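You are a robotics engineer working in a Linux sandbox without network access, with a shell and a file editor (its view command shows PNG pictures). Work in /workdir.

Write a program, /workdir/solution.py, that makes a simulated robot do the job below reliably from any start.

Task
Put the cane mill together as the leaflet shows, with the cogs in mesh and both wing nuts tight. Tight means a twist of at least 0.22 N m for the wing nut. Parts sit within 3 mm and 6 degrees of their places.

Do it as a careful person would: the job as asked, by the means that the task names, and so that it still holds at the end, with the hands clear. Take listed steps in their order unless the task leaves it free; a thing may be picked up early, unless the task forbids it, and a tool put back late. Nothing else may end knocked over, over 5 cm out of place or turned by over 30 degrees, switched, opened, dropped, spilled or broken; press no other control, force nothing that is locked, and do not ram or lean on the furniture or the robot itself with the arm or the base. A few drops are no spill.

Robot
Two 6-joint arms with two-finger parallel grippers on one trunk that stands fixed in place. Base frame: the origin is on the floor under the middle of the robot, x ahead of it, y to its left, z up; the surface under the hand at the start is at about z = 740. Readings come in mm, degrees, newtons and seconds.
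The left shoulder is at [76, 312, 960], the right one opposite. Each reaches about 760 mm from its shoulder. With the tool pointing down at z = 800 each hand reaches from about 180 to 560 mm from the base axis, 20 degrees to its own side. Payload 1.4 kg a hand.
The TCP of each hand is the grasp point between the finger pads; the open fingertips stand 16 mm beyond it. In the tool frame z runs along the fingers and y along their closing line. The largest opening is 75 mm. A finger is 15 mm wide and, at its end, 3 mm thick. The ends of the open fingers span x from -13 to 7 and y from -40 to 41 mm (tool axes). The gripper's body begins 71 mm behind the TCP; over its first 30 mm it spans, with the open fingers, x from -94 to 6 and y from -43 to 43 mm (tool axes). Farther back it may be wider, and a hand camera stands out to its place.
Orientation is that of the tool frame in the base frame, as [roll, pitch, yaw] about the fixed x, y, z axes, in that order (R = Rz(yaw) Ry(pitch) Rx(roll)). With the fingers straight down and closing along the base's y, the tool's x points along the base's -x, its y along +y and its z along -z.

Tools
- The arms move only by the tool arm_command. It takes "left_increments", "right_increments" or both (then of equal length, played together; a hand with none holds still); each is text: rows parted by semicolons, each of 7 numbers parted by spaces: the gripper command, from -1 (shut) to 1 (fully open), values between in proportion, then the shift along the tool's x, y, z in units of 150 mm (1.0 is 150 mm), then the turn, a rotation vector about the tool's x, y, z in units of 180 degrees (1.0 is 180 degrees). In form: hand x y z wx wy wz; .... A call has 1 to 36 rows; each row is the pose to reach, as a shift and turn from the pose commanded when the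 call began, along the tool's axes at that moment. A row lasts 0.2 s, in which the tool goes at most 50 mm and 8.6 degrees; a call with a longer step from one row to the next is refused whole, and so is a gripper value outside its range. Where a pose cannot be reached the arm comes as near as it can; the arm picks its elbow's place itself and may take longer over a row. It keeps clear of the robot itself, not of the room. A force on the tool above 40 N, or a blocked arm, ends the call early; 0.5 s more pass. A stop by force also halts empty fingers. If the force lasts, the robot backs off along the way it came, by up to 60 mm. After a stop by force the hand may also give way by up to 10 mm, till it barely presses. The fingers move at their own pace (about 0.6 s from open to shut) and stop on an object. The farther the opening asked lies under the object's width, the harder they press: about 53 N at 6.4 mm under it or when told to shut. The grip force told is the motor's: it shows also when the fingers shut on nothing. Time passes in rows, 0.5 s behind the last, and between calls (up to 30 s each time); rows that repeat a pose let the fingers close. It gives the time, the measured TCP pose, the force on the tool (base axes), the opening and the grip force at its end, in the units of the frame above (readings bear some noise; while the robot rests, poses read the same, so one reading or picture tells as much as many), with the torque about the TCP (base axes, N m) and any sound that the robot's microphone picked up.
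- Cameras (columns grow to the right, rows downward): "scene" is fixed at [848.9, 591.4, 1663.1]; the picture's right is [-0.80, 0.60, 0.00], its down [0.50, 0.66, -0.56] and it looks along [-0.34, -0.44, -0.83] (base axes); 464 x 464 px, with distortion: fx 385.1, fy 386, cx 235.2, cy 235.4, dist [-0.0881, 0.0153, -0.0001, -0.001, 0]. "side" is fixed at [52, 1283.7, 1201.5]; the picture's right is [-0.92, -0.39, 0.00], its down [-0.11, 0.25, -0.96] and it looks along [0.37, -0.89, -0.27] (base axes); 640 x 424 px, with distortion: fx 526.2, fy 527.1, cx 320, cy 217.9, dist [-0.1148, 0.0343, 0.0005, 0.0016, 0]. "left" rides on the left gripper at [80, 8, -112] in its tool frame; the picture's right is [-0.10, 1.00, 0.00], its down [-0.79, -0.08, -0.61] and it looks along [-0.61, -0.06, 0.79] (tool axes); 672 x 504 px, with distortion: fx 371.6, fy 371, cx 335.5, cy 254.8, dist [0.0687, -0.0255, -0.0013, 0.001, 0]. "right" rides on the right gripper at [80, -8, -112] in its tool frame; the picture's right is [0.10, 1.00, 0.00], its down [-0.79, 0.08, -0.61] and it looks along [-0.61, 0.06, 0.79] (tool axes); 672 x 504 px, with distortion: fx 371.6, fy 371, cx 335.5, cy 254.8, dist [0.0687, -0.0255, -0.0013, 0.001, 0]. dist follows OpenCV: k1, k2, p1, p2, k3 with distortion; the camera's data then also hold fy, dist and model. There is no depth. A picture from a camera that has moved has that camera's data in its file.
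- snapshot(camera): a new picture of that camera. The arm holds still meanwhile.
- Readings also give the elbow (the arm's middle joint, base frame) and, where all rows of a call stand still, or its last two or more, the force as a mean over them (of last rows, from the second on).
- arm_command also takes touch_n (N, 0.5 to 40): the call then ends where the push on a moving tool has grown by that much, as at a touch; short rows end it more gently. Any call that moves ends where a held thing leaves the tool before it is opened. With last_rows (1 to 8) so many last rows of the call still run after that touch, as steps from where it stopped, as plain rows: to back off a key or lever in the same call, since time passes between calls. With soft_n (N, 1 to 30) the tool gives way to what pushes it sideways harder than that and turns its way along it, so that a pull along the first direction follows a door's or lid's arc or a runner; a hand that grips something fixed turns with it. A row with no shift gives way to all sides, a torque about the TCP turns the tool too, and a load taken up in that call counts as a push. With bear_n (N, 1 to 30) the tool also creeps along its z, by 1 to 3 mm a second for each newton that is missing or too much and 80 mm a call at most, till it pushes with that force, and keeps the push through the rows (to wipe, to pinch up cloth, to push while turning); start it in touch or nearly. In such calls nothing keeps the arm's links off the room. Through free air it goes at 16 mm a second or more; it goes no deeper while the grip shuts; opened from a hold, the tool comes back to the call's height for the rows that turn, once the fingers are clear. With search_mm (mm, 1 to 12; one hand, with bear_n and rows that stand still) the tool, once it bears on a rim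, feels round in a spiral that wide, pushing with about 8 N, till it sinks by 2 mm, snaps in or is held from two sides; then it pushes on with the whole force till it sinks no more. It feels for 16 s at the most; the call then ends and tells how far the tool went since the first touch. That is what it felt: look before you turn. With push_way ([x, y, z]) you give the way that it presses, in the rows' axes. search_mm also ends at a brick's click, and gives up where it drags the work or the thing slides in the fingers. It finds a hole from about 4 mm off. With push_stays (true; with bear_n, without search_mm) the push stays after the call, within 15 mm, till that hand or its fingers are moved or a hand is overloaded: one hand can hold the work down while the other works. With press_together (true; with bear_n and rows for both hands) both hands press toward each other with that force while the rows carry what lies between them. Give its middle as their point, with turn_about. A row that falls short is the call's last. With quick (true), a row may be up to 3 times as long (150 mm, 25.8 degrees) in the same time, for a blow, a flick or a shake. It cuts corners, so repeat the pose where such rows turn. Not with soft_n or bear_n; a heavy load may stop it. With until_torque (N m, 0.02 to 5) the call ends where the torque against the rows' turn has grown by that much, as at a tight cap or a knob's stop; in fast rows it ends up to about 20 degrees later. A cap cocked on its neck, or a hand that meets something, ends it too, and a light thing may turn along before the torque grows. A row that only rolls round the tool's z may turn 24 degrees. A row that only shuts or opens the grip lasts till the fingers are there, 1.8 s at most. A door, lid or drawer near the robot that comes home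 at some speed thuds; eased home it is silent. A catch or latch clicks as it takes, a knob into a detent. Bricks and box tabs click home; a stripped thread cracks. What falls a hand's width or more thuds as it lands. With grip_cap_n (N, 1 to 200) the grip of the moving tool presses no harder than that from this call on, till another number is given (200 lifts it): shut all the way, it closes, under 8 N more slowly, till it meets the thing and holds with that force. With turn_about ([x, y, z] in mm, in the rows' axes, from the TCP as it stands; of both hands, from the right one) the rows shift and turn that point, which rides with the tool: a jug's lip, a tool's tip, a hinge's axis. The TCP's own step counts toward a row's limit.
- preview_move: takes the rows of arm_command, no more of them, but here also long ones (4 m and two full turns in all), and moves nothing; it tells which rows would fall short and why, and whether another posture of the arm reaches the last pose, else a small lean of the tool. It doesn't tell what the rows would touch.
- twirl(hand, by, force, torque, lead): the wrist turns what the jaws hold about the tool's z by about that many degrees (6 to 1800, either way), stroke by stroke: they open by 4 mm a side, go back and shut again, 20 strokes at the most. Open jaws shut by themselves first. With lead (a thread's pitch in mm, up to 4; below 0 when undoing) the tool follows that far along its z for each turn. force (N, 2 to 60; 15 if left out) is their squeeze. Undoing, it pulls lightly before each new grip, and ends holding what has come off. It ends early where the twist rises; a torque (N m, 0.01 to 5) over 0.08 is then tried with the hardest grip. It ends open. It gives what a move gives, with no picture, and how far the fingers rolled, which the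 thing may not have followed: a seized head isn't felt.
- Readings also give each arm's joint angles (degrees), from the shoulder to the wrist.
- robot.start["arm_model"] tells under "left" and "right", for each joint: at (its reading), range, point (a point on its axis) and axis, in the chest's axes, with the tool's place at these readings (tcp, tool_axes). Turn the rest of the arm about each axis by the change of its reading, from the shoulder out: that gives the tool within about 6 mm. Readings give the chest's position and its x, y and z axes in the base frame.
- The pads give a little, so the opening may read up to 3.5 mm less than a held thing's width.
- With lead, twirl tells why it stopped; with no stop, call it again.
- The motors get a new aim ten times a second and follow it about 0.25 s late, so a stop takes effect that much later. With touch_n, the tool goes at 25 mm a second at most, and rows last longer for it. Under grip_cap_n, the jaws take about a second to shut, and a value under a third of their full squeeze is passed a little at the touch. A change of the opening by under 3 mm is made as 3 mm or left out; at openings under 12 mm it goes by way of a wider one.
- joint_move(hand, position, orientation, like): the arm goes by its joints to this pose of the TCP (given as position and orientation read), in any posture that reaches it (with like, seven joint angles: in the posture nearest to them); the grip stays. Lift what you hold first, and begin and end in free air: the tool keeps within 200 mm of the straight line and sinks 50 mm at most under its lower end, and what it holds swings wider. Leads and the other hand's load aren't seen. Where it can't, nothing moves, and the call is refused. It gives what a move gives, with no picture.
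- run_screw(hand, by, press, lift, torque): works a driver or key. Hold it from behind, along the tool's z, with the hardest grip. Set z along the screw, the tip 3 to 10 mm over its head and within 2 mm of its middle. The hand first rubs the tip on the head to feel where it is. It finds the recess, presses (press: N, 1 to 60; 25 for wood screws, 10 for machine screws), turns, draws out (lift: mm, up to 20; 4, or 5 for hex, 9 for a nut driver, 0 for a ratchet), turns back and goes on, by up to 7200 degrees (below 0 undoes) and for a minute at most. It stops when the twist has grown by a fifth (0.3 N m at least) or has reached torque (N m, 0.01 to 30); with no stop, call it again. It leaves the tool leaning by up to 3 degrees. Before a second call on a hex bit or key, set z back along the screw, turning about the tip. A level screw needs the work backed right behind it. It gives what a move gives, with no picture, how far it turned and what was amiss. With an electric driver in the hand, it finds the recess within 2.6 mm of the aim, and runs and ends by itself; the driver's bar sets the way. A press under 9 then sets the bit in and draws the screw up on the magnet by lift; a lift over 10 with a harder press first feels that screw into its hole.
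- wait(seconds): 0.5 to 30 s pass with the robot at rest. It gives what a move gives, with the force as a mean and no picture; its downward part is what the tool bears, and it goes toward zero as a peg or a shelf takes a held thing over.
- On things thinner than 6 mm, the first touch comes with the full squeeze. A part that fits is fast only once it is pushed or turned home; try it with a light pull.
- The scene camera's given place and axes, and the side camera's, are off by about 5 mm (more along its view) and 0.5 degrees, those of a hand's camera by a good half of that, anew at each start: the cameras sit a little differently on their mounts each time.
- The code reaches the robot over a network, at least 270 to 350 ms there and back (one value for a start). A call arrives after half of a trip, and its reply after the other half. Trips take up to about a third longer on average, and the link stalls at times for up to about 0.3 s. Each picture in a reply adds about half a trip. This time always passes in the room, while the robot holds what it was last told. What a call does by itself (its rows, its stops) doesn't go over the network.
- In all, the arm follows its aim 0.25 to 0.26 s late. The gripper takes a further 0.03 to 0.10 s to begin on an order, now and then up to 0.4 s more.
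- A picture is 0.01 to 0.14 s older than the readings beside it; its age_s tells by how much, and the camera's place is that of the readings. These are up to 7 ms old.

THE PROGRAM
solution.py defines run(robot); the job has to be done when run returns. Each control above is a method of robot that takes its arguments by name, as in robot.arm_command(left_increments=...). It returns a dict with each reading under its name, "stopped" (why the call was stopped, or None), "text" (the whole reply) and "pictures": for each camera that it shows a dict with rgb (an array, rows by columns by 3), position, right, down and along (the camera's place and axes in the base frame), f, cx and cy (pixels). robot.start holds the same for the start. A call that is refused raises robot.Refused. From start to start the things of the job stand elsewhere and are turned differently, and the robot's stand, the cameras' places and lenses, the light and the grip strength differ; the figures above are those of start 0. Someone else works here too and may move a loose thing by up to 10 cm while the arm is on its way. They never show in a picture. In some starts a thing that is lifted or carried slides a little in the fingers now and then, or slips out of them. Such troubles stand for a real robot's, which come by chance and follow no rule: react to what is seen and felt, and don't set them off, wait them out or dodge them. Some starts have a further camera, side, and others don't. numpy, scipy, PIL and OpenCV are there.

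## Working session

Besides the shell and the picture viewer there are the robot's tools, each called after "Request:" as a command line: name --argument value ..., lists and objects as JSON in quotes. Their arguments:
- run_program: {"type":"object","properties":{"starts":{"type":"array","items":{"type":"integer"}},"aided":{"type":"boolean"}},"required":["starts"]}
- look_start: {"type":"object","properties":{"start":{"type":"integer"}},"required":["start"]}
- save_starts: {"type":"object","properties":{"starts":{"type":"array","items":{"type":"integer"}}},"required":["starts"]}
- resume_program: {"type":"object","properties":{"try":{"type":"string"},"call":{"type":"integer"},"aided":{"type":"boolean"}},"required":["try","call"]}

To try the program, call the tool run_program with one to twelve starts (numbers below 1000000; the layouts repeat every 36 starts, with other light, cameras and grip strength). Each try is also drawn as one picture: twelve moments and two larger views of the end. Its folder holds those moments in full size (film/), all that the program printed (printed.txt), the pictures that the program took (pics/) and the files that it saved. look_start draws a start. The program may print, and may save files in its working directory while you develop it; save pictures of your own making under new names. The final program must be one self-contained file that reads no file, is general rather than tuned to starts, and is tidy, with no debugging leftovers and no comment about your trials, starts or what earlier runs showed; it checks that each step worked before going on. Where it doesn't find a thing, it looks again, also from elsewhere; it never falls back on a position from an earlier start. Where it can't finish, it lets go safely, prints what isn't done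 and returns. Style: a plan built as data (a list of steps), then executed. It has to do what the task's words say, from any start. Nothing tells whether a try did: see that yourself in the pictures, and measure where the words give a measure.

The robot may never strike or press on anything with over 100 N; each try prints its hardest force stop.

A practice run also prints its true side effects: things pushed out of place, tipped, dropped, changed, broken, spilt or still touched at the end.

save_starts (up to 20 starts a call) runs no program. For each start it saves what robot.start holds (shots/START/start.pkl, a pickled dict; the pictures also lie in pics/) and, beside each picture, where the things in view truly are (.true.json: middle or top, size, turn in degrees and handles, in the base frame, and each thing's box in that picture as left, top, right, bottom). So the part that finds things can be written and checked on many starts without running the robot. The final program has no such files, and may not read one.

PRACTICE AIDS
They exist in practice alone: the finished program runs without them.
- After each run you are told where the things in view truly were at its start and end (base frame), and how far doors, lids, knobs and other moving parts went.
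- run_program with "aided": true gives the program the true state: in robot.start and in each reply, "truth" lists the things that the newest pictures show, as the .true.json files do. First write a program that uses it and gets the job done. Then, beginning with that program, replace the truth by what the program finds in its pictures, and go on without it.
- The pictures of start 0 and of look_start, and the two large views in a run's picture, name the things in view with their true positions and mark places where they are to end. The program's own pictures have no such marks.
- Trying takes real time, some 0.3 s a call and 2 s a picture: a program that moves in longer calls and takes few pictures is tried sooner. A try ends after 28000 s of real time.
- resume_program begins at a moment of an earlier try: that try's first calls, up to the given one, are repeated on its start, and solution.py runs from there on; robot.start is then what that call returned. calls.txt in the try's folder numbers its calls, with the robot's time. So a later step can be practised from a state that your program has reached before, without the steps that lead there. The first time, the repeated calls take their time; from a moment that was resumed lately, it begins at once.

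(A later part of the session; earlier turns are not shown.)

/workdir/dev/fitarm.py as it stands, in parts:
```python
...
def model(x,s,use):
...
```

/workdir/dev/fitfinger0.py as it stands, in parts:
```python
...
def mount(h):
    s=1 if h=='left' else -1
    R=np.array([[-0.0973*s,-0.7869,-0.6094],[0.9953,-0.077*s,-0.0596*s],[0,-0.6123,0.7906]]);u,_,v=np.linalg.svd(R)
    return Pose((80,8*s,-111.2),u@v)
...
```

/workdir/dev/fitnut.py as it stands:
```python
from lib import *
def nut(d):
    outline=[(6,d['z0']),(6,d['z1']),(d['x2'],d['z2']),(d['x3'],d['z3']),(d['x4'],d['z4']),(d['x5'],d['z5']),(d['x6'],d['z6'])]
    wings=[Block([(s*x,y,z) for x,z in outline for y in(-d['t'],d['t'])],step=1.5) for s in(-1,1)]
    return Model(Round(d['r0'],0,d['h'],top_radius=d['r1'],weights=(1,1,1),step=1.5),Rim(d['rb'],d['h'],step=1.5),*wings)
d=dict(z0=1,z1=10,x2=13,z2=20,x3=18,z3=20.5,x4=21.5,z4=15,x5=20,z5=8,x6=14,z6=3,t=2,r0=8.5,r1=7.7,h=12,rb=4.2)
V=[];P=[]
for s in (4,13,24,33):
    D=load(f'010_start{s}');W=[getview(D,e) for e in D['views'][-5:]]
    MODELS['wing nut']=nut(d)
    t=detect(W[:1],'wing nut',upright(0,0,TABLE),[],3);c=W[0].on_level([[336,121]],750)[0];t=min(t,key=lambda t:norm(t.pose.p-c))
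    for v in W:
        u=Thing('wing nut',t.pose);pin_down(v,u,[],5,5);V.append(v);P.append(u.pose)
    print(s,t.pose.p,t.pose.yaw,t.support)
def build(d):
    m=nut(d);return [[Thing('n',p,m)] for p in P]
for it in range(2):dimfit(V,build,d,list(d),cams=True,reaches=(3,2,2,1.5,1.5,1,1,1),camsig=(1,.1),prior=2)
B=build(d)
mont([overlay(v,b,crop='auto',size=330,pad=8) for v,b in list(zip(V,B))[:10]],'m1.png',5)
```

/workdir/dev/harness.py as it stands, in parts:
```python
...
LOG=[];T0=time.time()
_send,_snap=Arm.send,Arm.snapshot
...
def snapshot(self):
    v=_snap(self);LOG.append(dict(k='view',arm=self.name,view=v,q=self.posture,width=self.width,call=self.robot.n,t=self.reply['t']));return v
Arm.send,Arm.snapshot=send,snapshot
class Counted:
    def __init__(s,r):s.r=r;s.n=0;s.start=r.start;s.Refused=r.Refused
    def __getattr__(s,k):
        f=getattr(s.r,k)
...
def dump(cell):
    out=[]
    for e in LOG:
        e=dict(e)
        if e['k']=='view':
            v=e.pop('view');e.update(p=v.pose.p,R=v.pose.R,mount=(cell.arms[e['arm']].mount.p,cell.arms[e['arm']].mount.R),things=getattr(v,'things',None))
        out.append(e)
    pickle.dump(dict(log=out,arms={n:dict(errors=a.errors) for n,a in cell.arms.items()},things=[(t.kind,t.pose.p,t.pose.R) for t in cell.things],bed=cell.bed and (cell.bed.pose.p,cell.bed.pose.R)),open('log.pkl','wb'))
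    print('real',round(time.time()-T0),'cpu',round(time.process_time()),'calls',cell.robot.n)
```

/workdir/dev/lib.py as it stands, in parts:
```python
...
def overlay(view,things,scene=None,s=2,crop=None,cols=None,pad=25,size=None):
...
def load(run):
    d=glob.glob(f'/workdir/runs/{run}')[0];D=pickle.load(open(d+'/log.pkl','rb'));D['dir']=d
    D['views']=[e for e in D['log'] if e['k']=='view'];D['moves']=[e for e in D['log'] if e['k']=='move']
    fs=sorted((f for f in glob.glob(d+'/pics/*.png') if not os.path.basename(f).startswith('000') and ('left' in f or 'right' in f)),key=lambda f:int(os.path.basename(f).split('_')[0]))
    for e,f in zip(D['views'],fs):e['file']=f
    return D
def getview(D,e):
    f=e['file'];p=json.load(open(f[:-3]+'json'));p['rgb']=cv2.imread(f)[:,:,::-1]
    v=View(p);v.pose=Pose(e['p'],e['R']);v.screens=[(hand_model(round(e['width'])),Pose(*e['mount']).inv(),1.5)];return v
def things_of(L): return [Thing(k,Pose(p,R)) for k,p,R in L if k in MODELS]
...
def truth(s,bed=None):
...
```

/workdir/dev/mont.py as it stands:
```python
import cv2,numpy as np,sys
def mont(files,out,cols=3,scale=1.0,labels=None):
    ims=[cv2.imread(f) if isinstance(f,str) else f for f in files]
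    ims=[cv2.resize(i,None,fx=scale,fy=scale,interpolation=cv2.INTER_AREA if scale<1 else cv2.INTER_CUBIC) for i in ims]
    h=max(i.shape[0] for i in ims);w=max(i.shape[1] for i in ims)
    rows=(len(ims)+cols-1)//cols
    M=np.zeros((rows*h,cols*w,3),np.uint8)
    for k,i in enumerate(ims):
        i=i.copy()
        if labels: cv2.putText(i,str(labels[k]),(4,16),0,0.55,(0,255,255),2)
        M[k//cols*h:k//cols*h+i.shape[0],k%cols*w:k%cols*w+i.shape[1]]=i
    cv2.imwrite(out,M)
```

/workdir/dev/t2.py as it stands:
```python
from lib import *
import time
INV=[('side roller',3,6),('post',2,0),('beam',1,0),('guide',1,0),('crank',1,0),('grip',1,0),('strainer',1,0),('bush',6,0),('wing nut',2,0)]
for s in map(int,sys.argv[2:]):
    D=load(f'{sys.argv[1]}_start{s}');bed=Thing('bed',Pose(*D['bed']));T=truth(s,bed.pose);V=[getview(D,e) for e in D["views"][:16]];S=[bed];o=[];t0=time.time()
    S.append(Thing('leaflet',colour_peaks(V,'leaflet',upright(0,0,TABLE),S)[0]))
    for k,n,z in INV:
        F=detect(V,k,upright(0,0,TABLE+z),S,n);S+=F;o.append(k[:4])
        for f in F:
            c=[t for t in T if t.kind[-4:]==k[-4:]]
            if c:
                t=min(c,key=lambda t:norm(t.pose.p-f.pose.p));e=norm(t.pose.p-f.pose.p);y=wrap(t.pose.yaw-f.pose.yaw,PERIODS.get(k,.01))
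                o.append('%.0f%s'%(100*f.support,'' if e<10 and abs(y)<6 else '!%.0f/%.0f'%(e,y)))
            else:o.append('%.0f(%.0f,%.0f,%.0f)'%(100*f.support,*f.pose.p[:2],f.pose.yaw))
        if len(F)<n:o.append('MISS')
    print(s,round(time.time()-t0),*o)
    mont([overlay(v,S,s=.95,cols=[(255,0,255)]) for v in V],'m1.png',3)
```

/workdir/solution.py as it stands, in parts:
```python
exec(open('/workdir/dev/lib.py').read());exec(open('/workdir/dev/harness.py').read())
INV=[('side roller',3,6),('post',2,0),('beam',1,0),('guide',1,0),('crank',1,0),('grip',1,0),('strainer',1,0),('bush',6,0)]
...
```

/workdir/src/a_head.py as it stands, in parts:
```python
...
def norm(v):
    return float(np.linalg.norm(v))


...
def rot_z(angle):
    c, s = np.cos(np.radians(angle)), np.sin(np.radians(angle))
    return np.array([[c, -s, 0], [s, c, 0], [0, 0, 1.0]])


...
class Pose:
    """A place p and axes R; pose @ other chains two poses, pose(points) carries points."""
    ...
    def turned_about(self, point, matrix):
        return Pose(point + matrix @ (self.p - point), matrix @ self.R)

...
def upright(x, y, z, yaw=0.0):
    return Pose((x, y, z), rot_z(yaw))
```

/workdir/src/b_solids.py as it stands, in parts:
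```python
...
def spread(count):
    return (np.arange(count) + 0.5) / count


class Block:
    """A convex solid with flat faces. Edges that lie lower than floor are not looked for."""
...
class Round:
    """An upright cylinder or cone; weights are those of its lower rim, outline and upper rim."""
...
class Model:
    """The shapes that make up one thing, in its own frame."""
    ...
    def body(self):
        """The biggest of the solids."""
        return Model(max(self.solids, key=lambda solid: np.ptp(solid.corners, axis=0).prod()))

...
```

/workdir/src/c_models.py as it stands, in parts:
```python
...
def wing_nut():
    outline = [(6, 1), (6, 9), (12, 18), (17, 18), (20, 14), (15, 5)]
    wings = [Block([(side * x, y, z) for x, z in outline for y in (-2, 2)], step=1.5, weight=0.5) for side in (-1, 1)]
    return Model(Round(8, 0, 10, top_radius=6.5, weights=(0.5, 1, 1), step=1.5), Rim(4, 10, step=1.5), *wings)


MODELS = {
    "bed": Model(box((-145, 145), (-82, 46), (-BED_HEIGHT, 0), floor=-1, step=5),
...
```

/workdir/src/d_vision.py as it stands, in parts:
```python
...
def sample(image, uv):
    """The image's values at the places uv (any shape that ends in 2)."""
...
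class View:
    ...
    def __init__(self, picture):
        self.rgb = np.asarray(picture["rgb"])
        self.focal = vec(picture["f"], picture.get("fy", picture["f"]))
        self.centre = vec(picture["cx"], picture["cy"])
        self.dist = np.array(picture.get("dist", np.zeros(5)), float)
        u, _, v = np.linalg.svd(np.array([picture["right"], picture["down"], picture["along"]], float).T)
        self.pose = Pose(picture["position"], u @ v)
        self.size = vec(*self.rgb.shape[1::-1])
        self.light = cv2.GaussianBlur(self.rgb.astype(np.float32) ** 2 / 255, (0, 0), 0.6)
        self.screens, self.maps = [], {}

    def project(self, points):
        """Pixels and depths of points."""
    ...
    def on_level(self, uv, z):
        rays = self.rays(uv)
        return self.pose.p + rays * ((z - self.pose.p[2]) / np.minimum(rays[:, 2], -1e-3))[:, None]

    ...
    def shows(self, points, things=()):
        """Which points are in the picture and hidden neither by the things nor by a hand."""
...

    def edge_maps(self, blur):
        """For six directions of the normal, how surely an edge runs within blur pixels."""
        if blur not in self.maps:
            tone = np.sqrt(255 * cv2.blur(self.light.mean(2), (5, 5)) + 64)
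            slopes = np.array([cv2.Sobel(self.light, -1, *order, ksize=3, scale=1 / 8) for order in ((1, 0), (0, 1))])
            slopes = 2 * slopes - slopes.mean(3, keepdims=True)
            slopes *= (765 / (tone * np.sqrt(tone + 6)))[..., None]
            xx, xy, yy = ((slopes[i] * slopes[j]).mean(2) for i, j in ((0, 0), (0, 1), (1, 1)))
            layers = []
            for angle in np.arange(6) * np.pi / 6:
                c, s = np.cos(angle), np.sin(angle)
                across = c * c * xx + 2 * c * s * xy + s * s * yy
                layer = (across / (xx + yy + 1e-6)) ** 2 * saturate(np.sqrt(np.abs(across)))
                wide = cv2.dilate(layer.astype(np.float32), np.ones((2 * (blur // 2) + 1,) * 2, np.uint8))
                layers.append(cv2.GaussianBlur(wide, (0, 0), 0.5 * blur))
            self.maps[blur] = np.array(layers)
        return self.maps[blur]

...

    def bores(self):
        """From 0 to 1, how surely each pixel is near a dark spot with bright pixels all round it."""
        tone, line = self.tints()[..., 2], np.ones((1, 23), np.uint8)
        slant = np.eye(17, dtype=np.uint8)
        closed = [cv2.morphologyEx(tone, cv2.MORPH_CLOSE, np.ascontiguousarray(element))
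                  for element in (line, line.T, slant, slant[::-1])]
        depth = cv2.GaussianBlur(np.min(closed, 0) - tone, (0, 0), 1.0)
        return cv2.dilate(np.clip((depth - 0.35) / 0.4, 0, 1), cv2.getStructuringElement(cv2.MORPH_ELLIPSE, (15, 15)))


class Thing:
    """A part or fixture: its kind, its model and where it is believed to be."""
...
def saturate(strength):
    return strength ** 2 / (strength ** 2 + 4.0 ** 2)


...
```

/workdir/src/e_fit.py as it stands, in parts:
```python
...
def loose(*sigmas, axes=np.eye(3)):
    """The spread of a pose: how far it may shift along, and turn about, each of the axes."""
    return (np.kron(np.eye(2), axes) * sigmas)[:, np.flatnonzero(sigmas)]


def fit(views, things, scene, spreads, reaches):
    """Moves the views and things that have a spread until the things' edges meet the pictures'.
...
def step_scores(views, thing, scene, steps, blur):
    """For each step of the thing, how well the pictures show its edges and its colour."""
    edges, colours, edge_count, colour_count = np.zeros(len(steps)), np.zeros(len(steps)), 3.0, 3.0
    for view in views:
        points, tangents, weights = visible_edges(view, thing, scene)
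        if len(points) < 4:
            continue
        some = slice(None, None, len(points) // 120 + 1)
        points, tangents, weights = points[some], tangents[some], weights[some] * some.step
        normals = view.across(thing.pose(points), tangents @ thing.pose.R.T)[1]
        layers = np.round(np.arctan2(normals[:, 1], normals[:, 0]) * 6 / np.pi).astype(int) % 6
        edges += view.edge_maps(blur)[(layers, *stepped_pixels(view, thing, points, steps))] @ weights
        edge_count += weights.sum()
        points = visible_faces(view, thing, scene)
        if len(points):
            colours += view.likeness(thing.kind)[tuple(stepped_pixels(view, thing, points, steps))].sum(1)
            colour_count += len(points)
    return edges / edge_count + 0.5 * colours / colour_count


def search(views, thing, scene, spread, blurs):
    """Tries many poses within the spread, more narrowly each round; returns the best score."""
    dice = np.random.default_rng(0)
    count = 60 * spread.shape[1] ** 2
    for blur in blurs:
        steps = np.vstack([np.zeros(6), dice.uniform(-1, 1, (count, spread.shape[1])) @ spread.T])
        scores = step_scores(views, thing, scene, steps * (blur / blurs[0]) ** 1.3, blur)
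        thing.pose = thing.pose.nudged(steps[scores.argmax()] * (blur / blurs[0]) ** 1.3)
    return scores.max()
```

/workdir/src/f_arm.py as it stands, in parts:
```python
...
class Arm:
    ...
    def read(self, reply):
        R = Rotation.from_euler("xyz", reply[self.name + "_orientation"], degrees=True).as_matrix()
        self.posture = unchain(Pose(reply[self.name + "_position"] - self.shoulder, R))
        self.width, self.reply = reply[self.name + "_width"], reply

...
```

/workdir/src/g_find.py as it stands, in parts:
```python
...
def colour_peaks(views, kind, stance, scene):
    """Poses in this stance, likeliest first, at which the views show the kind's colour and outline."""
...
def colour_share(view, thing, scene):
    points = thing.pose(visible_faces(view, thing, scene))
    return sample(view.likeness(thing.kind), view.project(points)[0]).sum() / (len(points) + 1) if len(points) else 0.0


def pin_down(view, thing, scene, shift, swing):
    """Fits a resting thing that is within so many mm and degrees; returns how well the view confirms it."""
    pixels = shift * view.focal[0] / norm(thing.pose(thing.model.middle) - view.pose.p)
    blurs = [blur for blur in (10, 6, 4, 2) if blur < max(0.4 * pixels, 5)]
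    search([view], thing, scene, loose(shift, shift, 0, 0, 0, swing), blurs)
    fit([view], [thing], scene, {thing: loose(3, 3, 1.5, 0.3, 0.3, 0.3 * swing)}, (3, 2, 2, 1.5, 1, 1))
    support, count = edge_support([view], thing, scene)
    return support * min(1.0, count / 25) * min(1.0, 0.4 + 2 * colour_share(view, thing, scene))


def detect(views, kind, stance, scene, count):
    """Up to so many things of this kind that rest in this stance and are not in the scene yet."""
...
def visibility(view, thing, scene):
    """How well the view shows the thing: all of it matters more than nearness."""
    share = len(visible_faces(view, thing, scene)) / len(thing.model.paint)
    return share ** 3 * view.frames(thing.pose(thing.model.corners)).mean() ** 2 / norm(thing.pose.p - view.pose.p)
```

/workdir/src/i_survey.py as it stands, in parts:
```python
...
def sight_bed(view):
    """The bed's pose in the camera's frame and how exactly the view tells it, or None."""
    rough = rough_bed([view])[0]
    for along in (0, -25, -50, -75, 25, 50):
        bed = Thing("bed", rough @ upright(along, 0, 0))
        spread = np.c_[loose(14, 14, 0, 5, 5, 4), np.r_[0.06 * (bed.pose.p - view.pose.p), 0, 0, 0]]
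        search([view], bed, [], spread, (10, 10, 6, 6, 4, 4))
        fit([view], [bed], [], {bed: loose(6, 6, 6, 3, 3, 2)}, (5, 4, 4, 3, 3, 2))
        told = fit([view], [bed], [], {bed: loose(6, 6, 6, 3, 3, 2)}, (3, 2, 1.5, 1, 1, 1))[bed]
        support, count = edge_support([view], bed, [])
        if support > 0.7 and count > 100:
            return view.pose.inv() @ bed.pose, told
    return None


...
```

View /workdir/dev/m1.png

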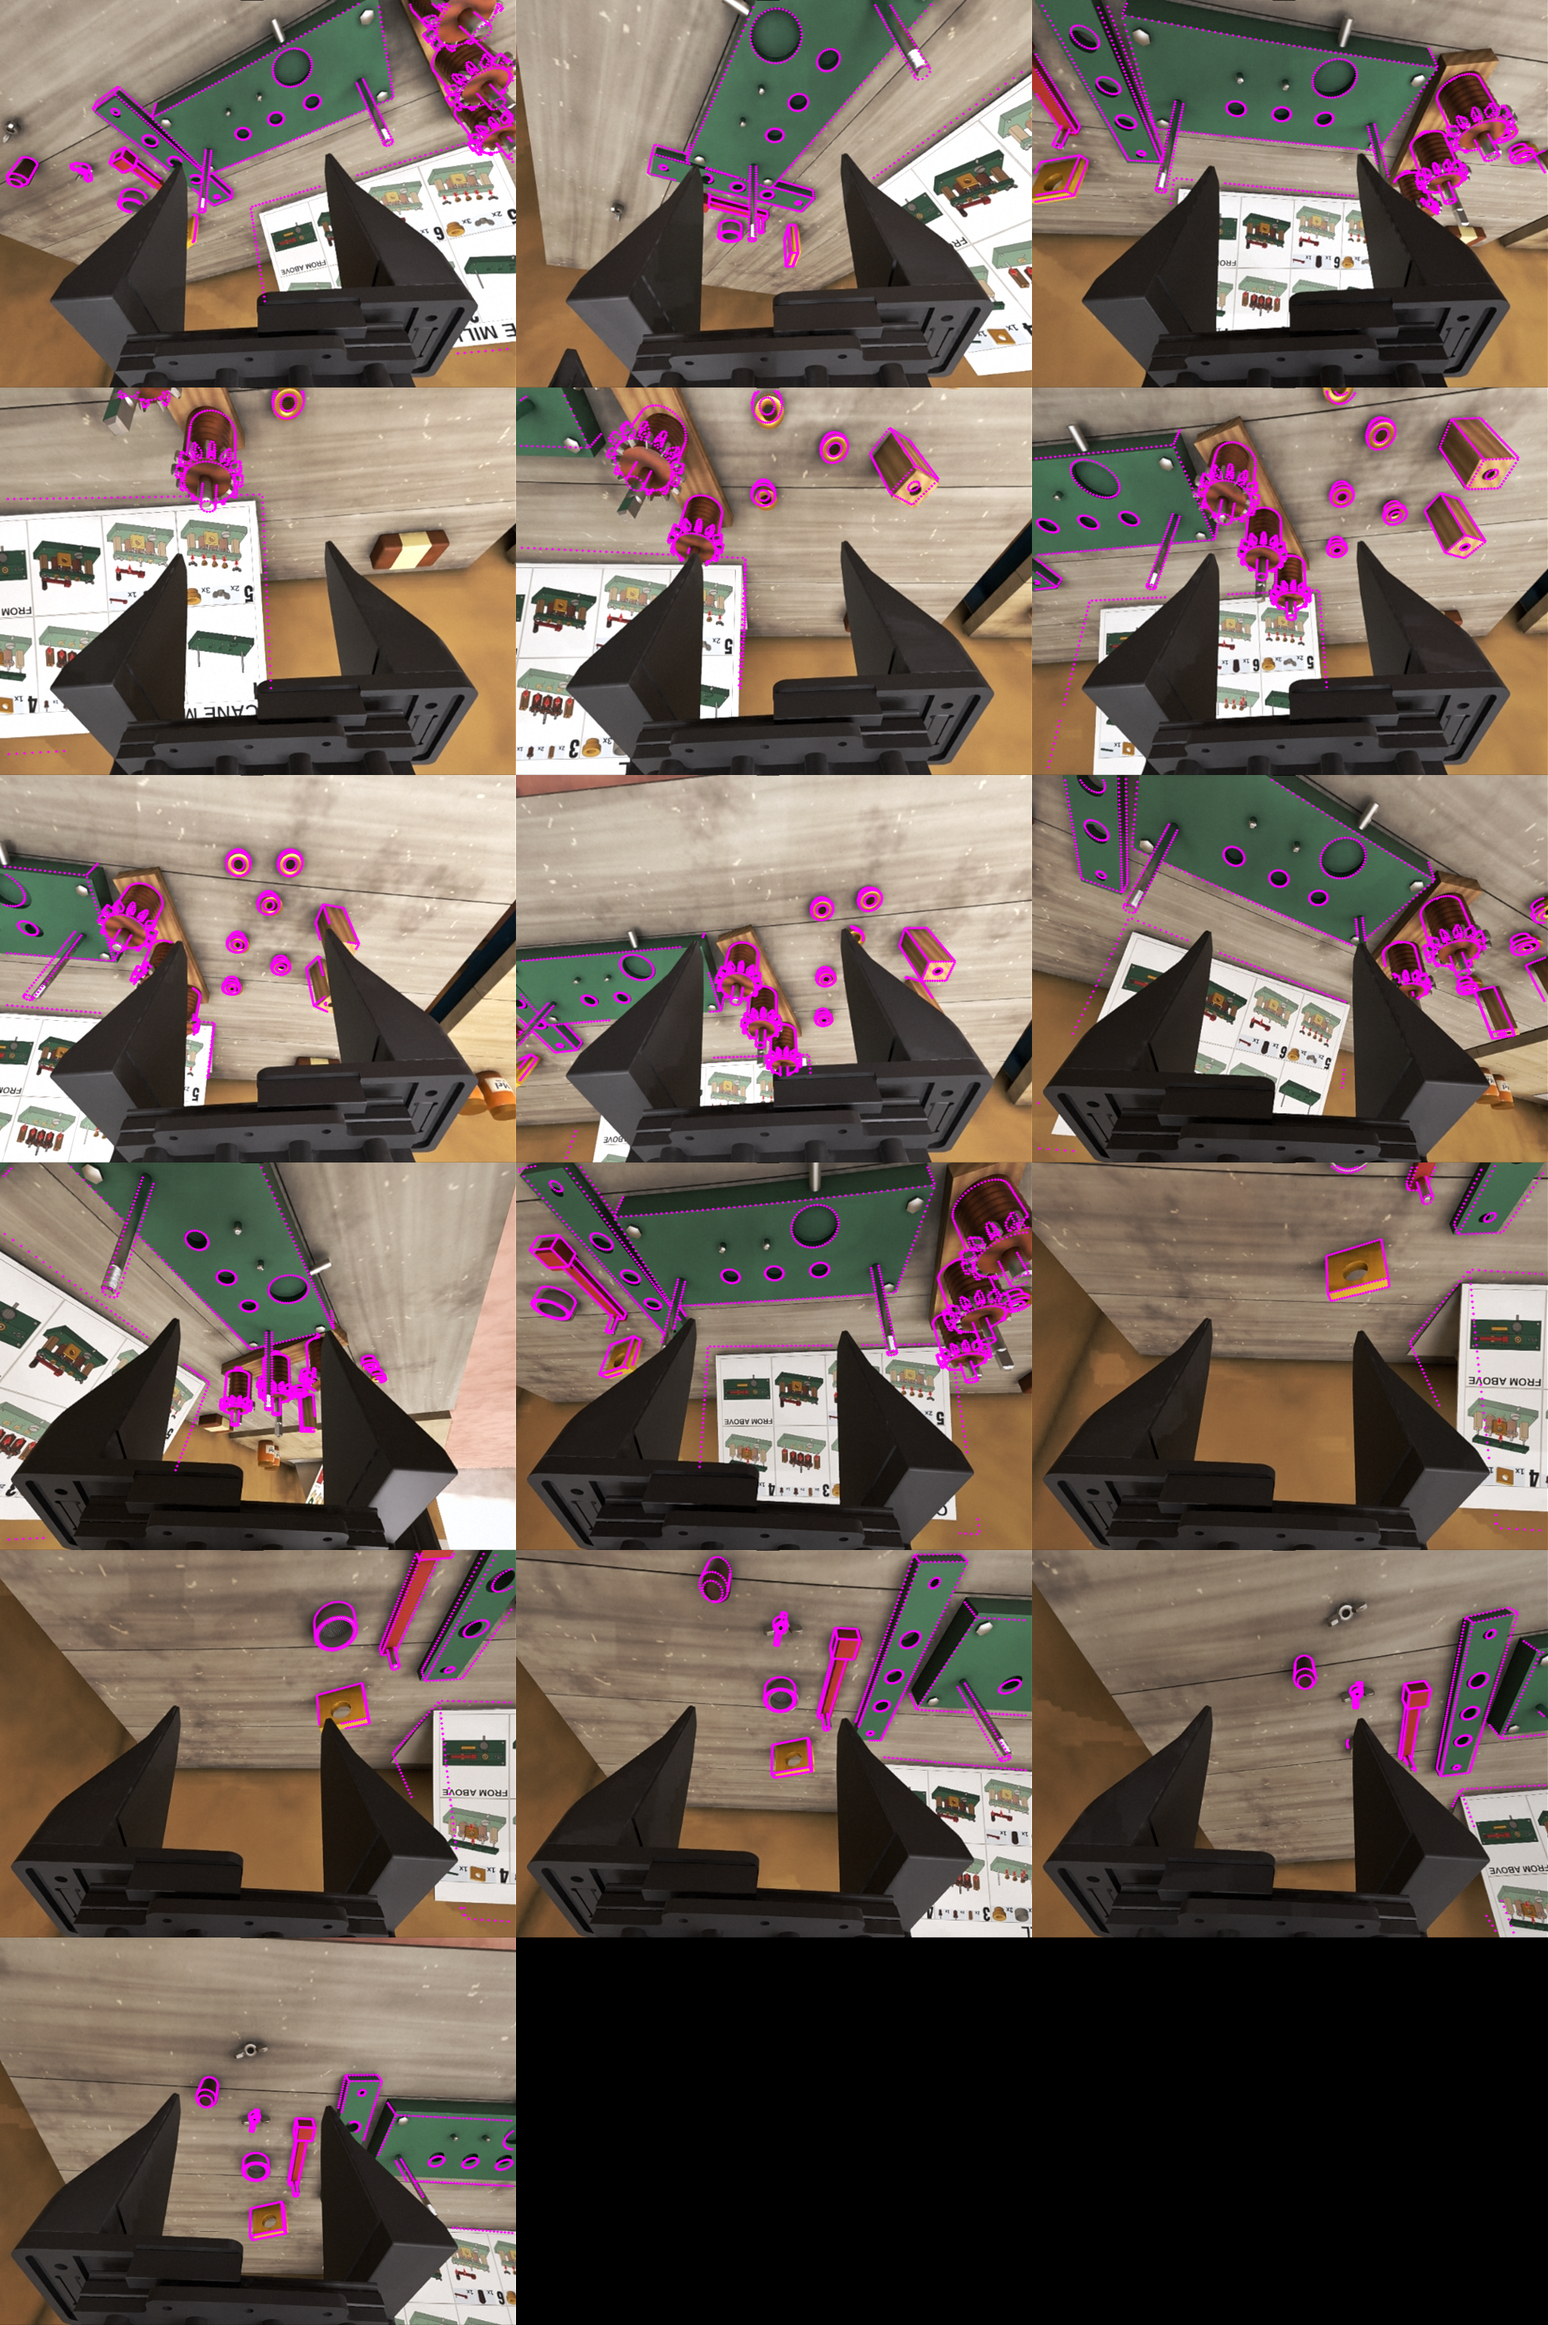

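```bash
cd /workdir; python - <<'E'
s=open('src/d_vision.py').read()
s=s.replace('''        self.light = cv2.GaussianBlur(self.rgb.astype(np.float32) ** 2 / 255, (0, 0), 0.6)
        self.screens, self.maps = [], {}
''','''        self.screens, self.table_tint = [], None

    @property
    @functools.lru_cache(3)
    def light(self):
        return cv2.GaussianBlur(self.rgb.astype(np.float32) ** 2 / 255, (0, 0), 0.6)
''')
a=s.index("    def edge_maps(");b=s.index("    def bores(")
s=s[:a]+'''    @functools.lru_cache(6)
    def edge_layers(self):
        """For six directions of the normal, how surely (up to 255) each pixel lies on an edge."""
        tone = np.sqrt(255 * cv2.blur(self.light.mean(2), (5, 5)) + 64)
        slopes = np.array([cv2.Sobel(self.light, -1, *order, ksize=3, scale=1 / 8) for order in ((1, 0), (0, 1))])
        slopes = 2 * slopes - slopes.mean(3, keepdims=True)
        slopes *= (765 / (tone * np.sqrt(tone + 6)))[..., None]
        xx, xy, yy = ((slopes[i] * slopes[j]).mean(2) for i, j in ((0, 0), (0, 1), (1, 1)))
        layers = []
        for c, s in rot_z(30 * np.arange(1)[0])[:0] if False else [rot_z(30 * k)[:2, 0].tolist() for k in range(6)]:
            across = c * c * xx + 2 * c * s * xy + s * s * yy
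            layers.append(np.uint8(255 * (across / (xx + yy + 1e-3)) ** 2 * saturate(np.sqrt(np.abs(across)))))
        return layers

    @functools.lru_cache(4)
    def edge_maps(self, blur):
        """The same for an edge within blur pixels."""
        square = np.ones((2 * (blur // 2) + 1,) * 2, np.uint8)
        return np.array([cv2.GaussianBlur(cv2.dilate(layer, square), (0, 0), 0.5 * blur) for layer in self.edge_layers()])

    @functools.lru_cache(3)
    def tints(self):
        """Each pixel's redness, blueness and brightness, as logarithms against the bare table."""
        red, green, blue = cv2.split(0.5 * cv2.log(self.light + 0.25))
        tints = np.dstack([red - green, blue - green, green])
        if self.table_tint is None:
            spots = np.array(list(itertools.product(range(280, 840, 12), range(-560, 560, 12), [TABLE])), float)
            table = sample(tints, self.project(spots[self.shows(spots)])[0])
            table = table[(np.abs(table[:, :2] - (0.08, -0.12)) < (0.16, 0.25)).all(1)]
            self.table_tint = np.median(table, axis=0) if len(table) > 20 else np.float32([0.08, -0.12, 2])
        return tints - self.table_tint

    @functools.lru_cache(6)
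    def likeness(self, kind):
        """From 0 to 1, how much each pixel has the colour of this kind of thing."""
        inside = [np.minimum(tint - low, high - tint) / soft
                  for tint, (low, high), soft in zip(cv2.split(self.tints()), COLOURS[kind], (0.08, 0.08, 0.25))]
        return np.clip(0.5 + np.min(inside, 0), 0, 1) * (self.bores() if kind == "wing nut" else 1)

'''.replace("rot_z(30 * np.arange(1)[0])[:0] if False else ","")+s[b:]
open('src/d_vision.py','w').write(s)
s=open('src/e_fit.py').read()
s=s.replace("return edges / edge_count + 0.5","return edges / 255 / edge_count + 0.5")
open('src/e_fit.py','w').write(s)
s=open('src/g_find.py').read()
s=s.replace('''    search([view], thing, scene, loose(shift, shift, 0, 0, 0, swing), blurs)
    fit([view], [thing], scene, {thing: loose(3, 3, 1.5, 0.3, 0.3, 0.3 * swing)}, (3, 2, 2, 1.5, 1, 1))
''','''    start, middle, count, tries = thing.pose, thing.pose(thing.model.body.middle), int(swing / 16) + 1, []
    for spin in swing * (2 * spread(count) - 1):
        thing.pose = start.turned_about(middle, rot_z(spin))
        tries.append((search([view], thing, scene, loose(shift, shift, 0, 0, 0, swing / count), blurs), thing.pose))
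    thing.pose = max(tries, key=lambda found: found[0])[1]
    fit([view], [thing], scene, {thing: loose(3, 3, 1.5, 0.3, 0.3, 0.3 * swing / count)}, (3, 2, 2, 1.5, 1, 1))
''')
open('src/g_find.py','w').write(s)
s=open('src/e_fit.py').read()
s=s.replace('''def search(views, thing, scene, spread, blurs):
    """Tries many poses within the spread''','''def search(views, thing, scene, scope, blurs):
    """Tries many poses within the scope''').replace("60 * spread.shape[1] ** 2","60 * scope.shape[1] ** 2").replace("(count, spread.shape[1])) @ spread.T","(count, scope.shape[1])) @ scope.T")
open('src/e_fit.py','w').write(s)
s=open('src/i_survey.py').read()
s=s.replace("spread = np.c_","scope = np.c_").replace("[], spread, (10","[], scope, (10")
open('src/i_survey.py','w').write(s)
s=open('dev/fitnut.py').read()
s=s.replace("t=detect(W[:1],'wing nut',upright(0,0,TABLE),[],3);c=W[0].on_level([[336,121]],750)[0];t=min(t,key=lambda t:norm(t.pose.p-c))","c=W[0].on_level([[336,121]],750)[0];t=Thing('wing nut',upright(c[0],c[1],TABLE));t.support=pin_down(W[0],t,[],10,90)")
open('dev/fitnut.py','w').write(s)
s=open('dev/harness.py').read()
s=s.replace("v=_snap(self);LOG.append(dict(k='view',arm=self.name,view=v,q=self.posture,width=self.width,call=self.robot.n,t=self.reply['t']));return v",
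"""v=_snap(self)
    for e in [e for e in LOG if 'view' in e][:-20]:freeze(e)
    LOG.append(dict(k='view',arm=self.name,view=v,q=self.posture,width=self.width,call=self.robot.n,t=self.reply['t'],mount=(self.mount.p,self.mount.R),p0=(v.pose.p,v.pose.R),caller=[f.name for f in traceback.extract_stack(limit=5)[:-1]]));return v
def freeze(e):
    v=e.pop('view');e.update(p=v.pose.p,R=v.pose.R,things=getattr(v,'things',None))""")
s=s.replace("""        if e['k']=='view':
            v=e.pop('view');e.update(p=v.pose.p,R=v.pose.R,mount=(cell.arms[e['arm']].mount.p,cell.arms[e['arm']].mount.R),things=getattr(v,'things',None))
""","""        if 'view' in e:freeze(e)
""").replace("'calls',cell.robot.n)","'MB',__import__('resource').getrusage(0).ru_maxrss//1000)")
open('dev/harness.py','w').write(s)
E
cd dev; python fitnut.py
```

```text
4 [ 473.12 -291.51  740.3 ] 97.89833414010404 0.3128339099273763
13 [ 357.82 -331.28  740.15] 64.31179086264333 0.34289369999919417
24 [ 465.72 -292.13  740.75] 56.45056624889133 0.37752916841635076
33 [ 435.83 -414.74  740.89] -80.48849189527483 0.3633861449116843
med|res| 0.321 z0=3.10(0.33) z1=10.51(0.15) x2=12.11(0.09) z2=19.25(0.13) x3=18.04(0.05) z3=20.68(0.11) x4=21.55(0.06) z4=15.91(0.16) x5=19.89(0.13) z5=8.16(0.29) x6=13.95(0.54) z6=3.65(0.33) t=2.17(0.02) r0=8.19(0.05) r1=8.18(0.02) h=10.96(0.09) rb=4.46(0.02)
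med|res| 0.284 z0=2.49(0.20) z1=9.97(0.19) x2=10.80(0.05) z2=18.55(0.10) x3=18.04(0.05) z3=20.77(0.10) x4=21.59(0.06) z4=16.42(0.14) x5=20.03(0.12) z5=8.32(0.29) x6=15.32(0.53) z6=5.00(0.24) t=2.22(0.02) r0=8.18(0.05) r1=8.20(0.02) h=10.97(0.08) rb=4.46(0.02)
```

View /workdir/dev/m1.png

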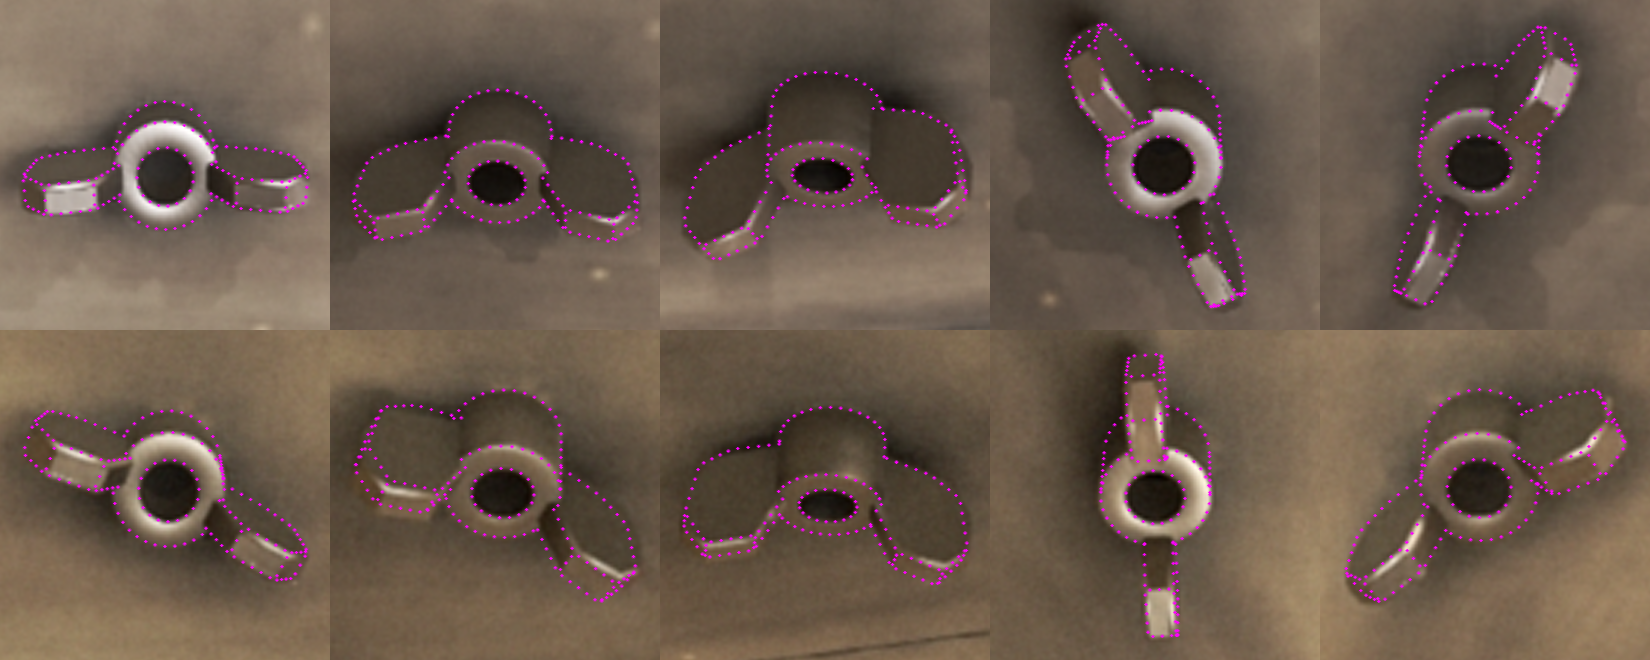

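```bash
cd /workdir; python - <<'E'
s=open('src/c_models.py').read()
a=s.index("    outline = [(6, 1)");b=s.index("MODELS = {")
s=s[:a]+'''    outline = [(6, 1.5), (6, 10), (11.3, 19.2), (18, 20.8), (21.8, 16), (20.3, 8), (15, 3)]
    wings = [Block([(side * x, y, z) for x, z in outline for y in (-2.2, 2.2)], weight=0.6, floor=11, step=1.5)
             for side in (-1, 1)]
    return Model(Round(8.2, 0, 11, weights=(0.2, 0.3, 1), step=1.5), Rim(4.45, 11, weight=2, step=1.5), *wings)


'''+s[b:]
open('src/c_models.py','w').write(s)
s=open('src/g_find.py').read()
s=s.replace("/ norm(thing.pose.p - view.pose.p)\n","/ norm(thing.pose.p - view.pose.p) ** 2\n")
open('src/g_find.py','w').write(s)
E
cd dev; sed -i 's/    mont(.*//' t2.py; python - <<'E'
import resource,sys,runpy
sys.argv=['t2.py','010','4','13','24','33'];runpy.run_path('t2.py');print(resource.getrusage(0).ru_maxrss/1000,'MB')
E
python t2.py 009 1 2 3 10 11 12 22 25 14
```

```text
4 12 side 70 69!11/0 60 post 80 76 beam 89 guid 76 cran 67 grip 48 stra 68 bush 69 66!10/0 62 62 53 50 wing 68(471,-294,-83) 65(364,-308,-71)
13 14 side 66!3/-7 51!3/-15 51 post 66 62 beam 87!12/-0 guid 42 cran 62 grip 56!12/0 stra 73 bush 63 61 60 59 54 MISS wing 62(358,-333,64) 61(575,-254,-81)
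24 12 side 59 54!3/14 49 post 70 66 beam 87 guid 81 cran 76 grip 64 stra 73 bush 65 63 61 59 59 53 wing 67(466,-296,55) 64(410,-263,51)
33 14 side 63 61 54 post 75 74 beam 87 guid MISS cran 67 grip 49 stra 74 bush 68 66 66 64 58 57 wing 64(402,-334,54) 61(438,-416,-80)
319.448 MB
1 12 side 69 65 64 post 72 MISS beam 81 guid 73!22/-1 cran 73 grip 52 stra 75 bush 70 67 66 64 63 63 wing 68(426,-296,91) 64(368,-382,79)
2 14 side 73 71 60!5/7 post 71!6/-7 MISS beam 82!31/3 guid 42!12/-1 cran 76!36/3 grip 47!27/-0 stra 44 bush 64 55 54 50 45 MISS wing 56(399,-245,86) MISS
3 13 side 62 61 56 post 72 60 beam 83 guid 41!15/-29 cran 66!15/-5 grip 62 stra 68 bush 70 69 67 64 57 57 wing 64(467,-416,-77) 58(373,-272,82)
10 15 side 72 60 53 post MISS beam 91 guid 72 cran 75 grip 50 stra 66 bush 60 49 49 MISS wing 63(387,-290,53) 59(454,-328,73)
11 18 side 57!19/-0 56 56 post 58 58 beam 86 guid 52 cran 67!17/5 grip 65!37/-0 stra 76 bush 63 63 61 60 60 57 wing 69(481,-349,-52) 63(507,-289,-87)
12 17 side 68 65!13/2 62!9/8 post 69 MISS beam 88!25/5 guid 48!5/-11 cran 82!19/2 grip 66!37/-0 stra 66 bush 62 62 57 54 52 51 wing 58(374,-336,-78) MISS
22 17 side 74!14/2 56 52!5/-13 post 73 MISS beam 84!16/2 guid 61 cran 79!18/1 grip 57 stra 73 bush 66 61 53 53 MISS wing 63(481,-272,74) 60(419,-430,-69)
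25 17 side 70 67 54 post MISS beam 83 guid 64 cran 57 grip 63 stra 67 bush 60 57 57 50 50 42 wing 58(470,-372,-87) 55(410,-271,78)
14 19 side 61 59!12/-14 57 post 71 59 beam 88 guid 76 cran 77!20/1 grip 61 stra 66 bush 65 65 64 62 59 58 wing 67(499,-424,-80) 53(373,-303,-88)
```

```bash
cd /workdir/dev; python - <<'E'
from lib import *
ims=[]
for s,k in ((13,'guide'),(33,'guide'),(13,'bush')):
    D=load(f'010_start{s}');bed=Thing('bed',Pose(*D['bed']));T=truth(s,bed.pose);S=things_of(D['things']);V=[getview(D,e) for e in D['views'][:16]]
    t=max((t for t in T if t.kind==k),key=lambda t:min([norm(t.pose.p-u.pose.p) for u in S if u.kind==k]+[999]))
    O=[u for u in S if norm(u.pose.p-t.pose.p)>25]
    P=colour_peaks(V,k,upright(0,0,TABLE),[u for u in O if u.kind!=k])
    print(t.pose.p,t.pose.yaw,[(i,p.p-t.pose.p,round(p.yaw)) for i,p in enumerate(P) if norm(p.p-t.pose.p)<40],len(P))
    for v in sorted(V,key=lambda v:-visibility(v,t,O))[:3]:
        u=Thing(k,t.pose);print('  ',round(pin_down(v,u,O,8,10),2),colour_share(v,u,O));ims.append(overlay(v,[u],O+[u],crop='auto',size=220))
mont(ims,'m1.png',9)
E
```

```text
[ 649.14 -282.33  740.  ] -108.61507448811115 [(0, array([-8.14, 14.33,  0.  ]), 13), (1, array([-17.14,  -9.67,   0.  ]), 131), (2, array([12.86, -6.67,  0.  ]), 65)] 3
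   0.64 0.9171105
   0.55 0.84468347
   0.54 0.825887
[ 613.75 -329.78  740.  ] -116.73886436943728 [(0, array([-14.75,  -1.22,   0.  ]), 105), (1, array([ 3.25, 16.78,  0.  ]), 13)] 3
   0.68 0.9569313
   0.65 0.8463967
   0.77 0.93365663
[372.63 387.83 740.  ] -124.61507448811115 [(6, array([ 1.37, -1.83,  0.  ]), 0)] 15
   0.36 0.7945102
   0.37 0.87022513
   0.57 0.5088921
```

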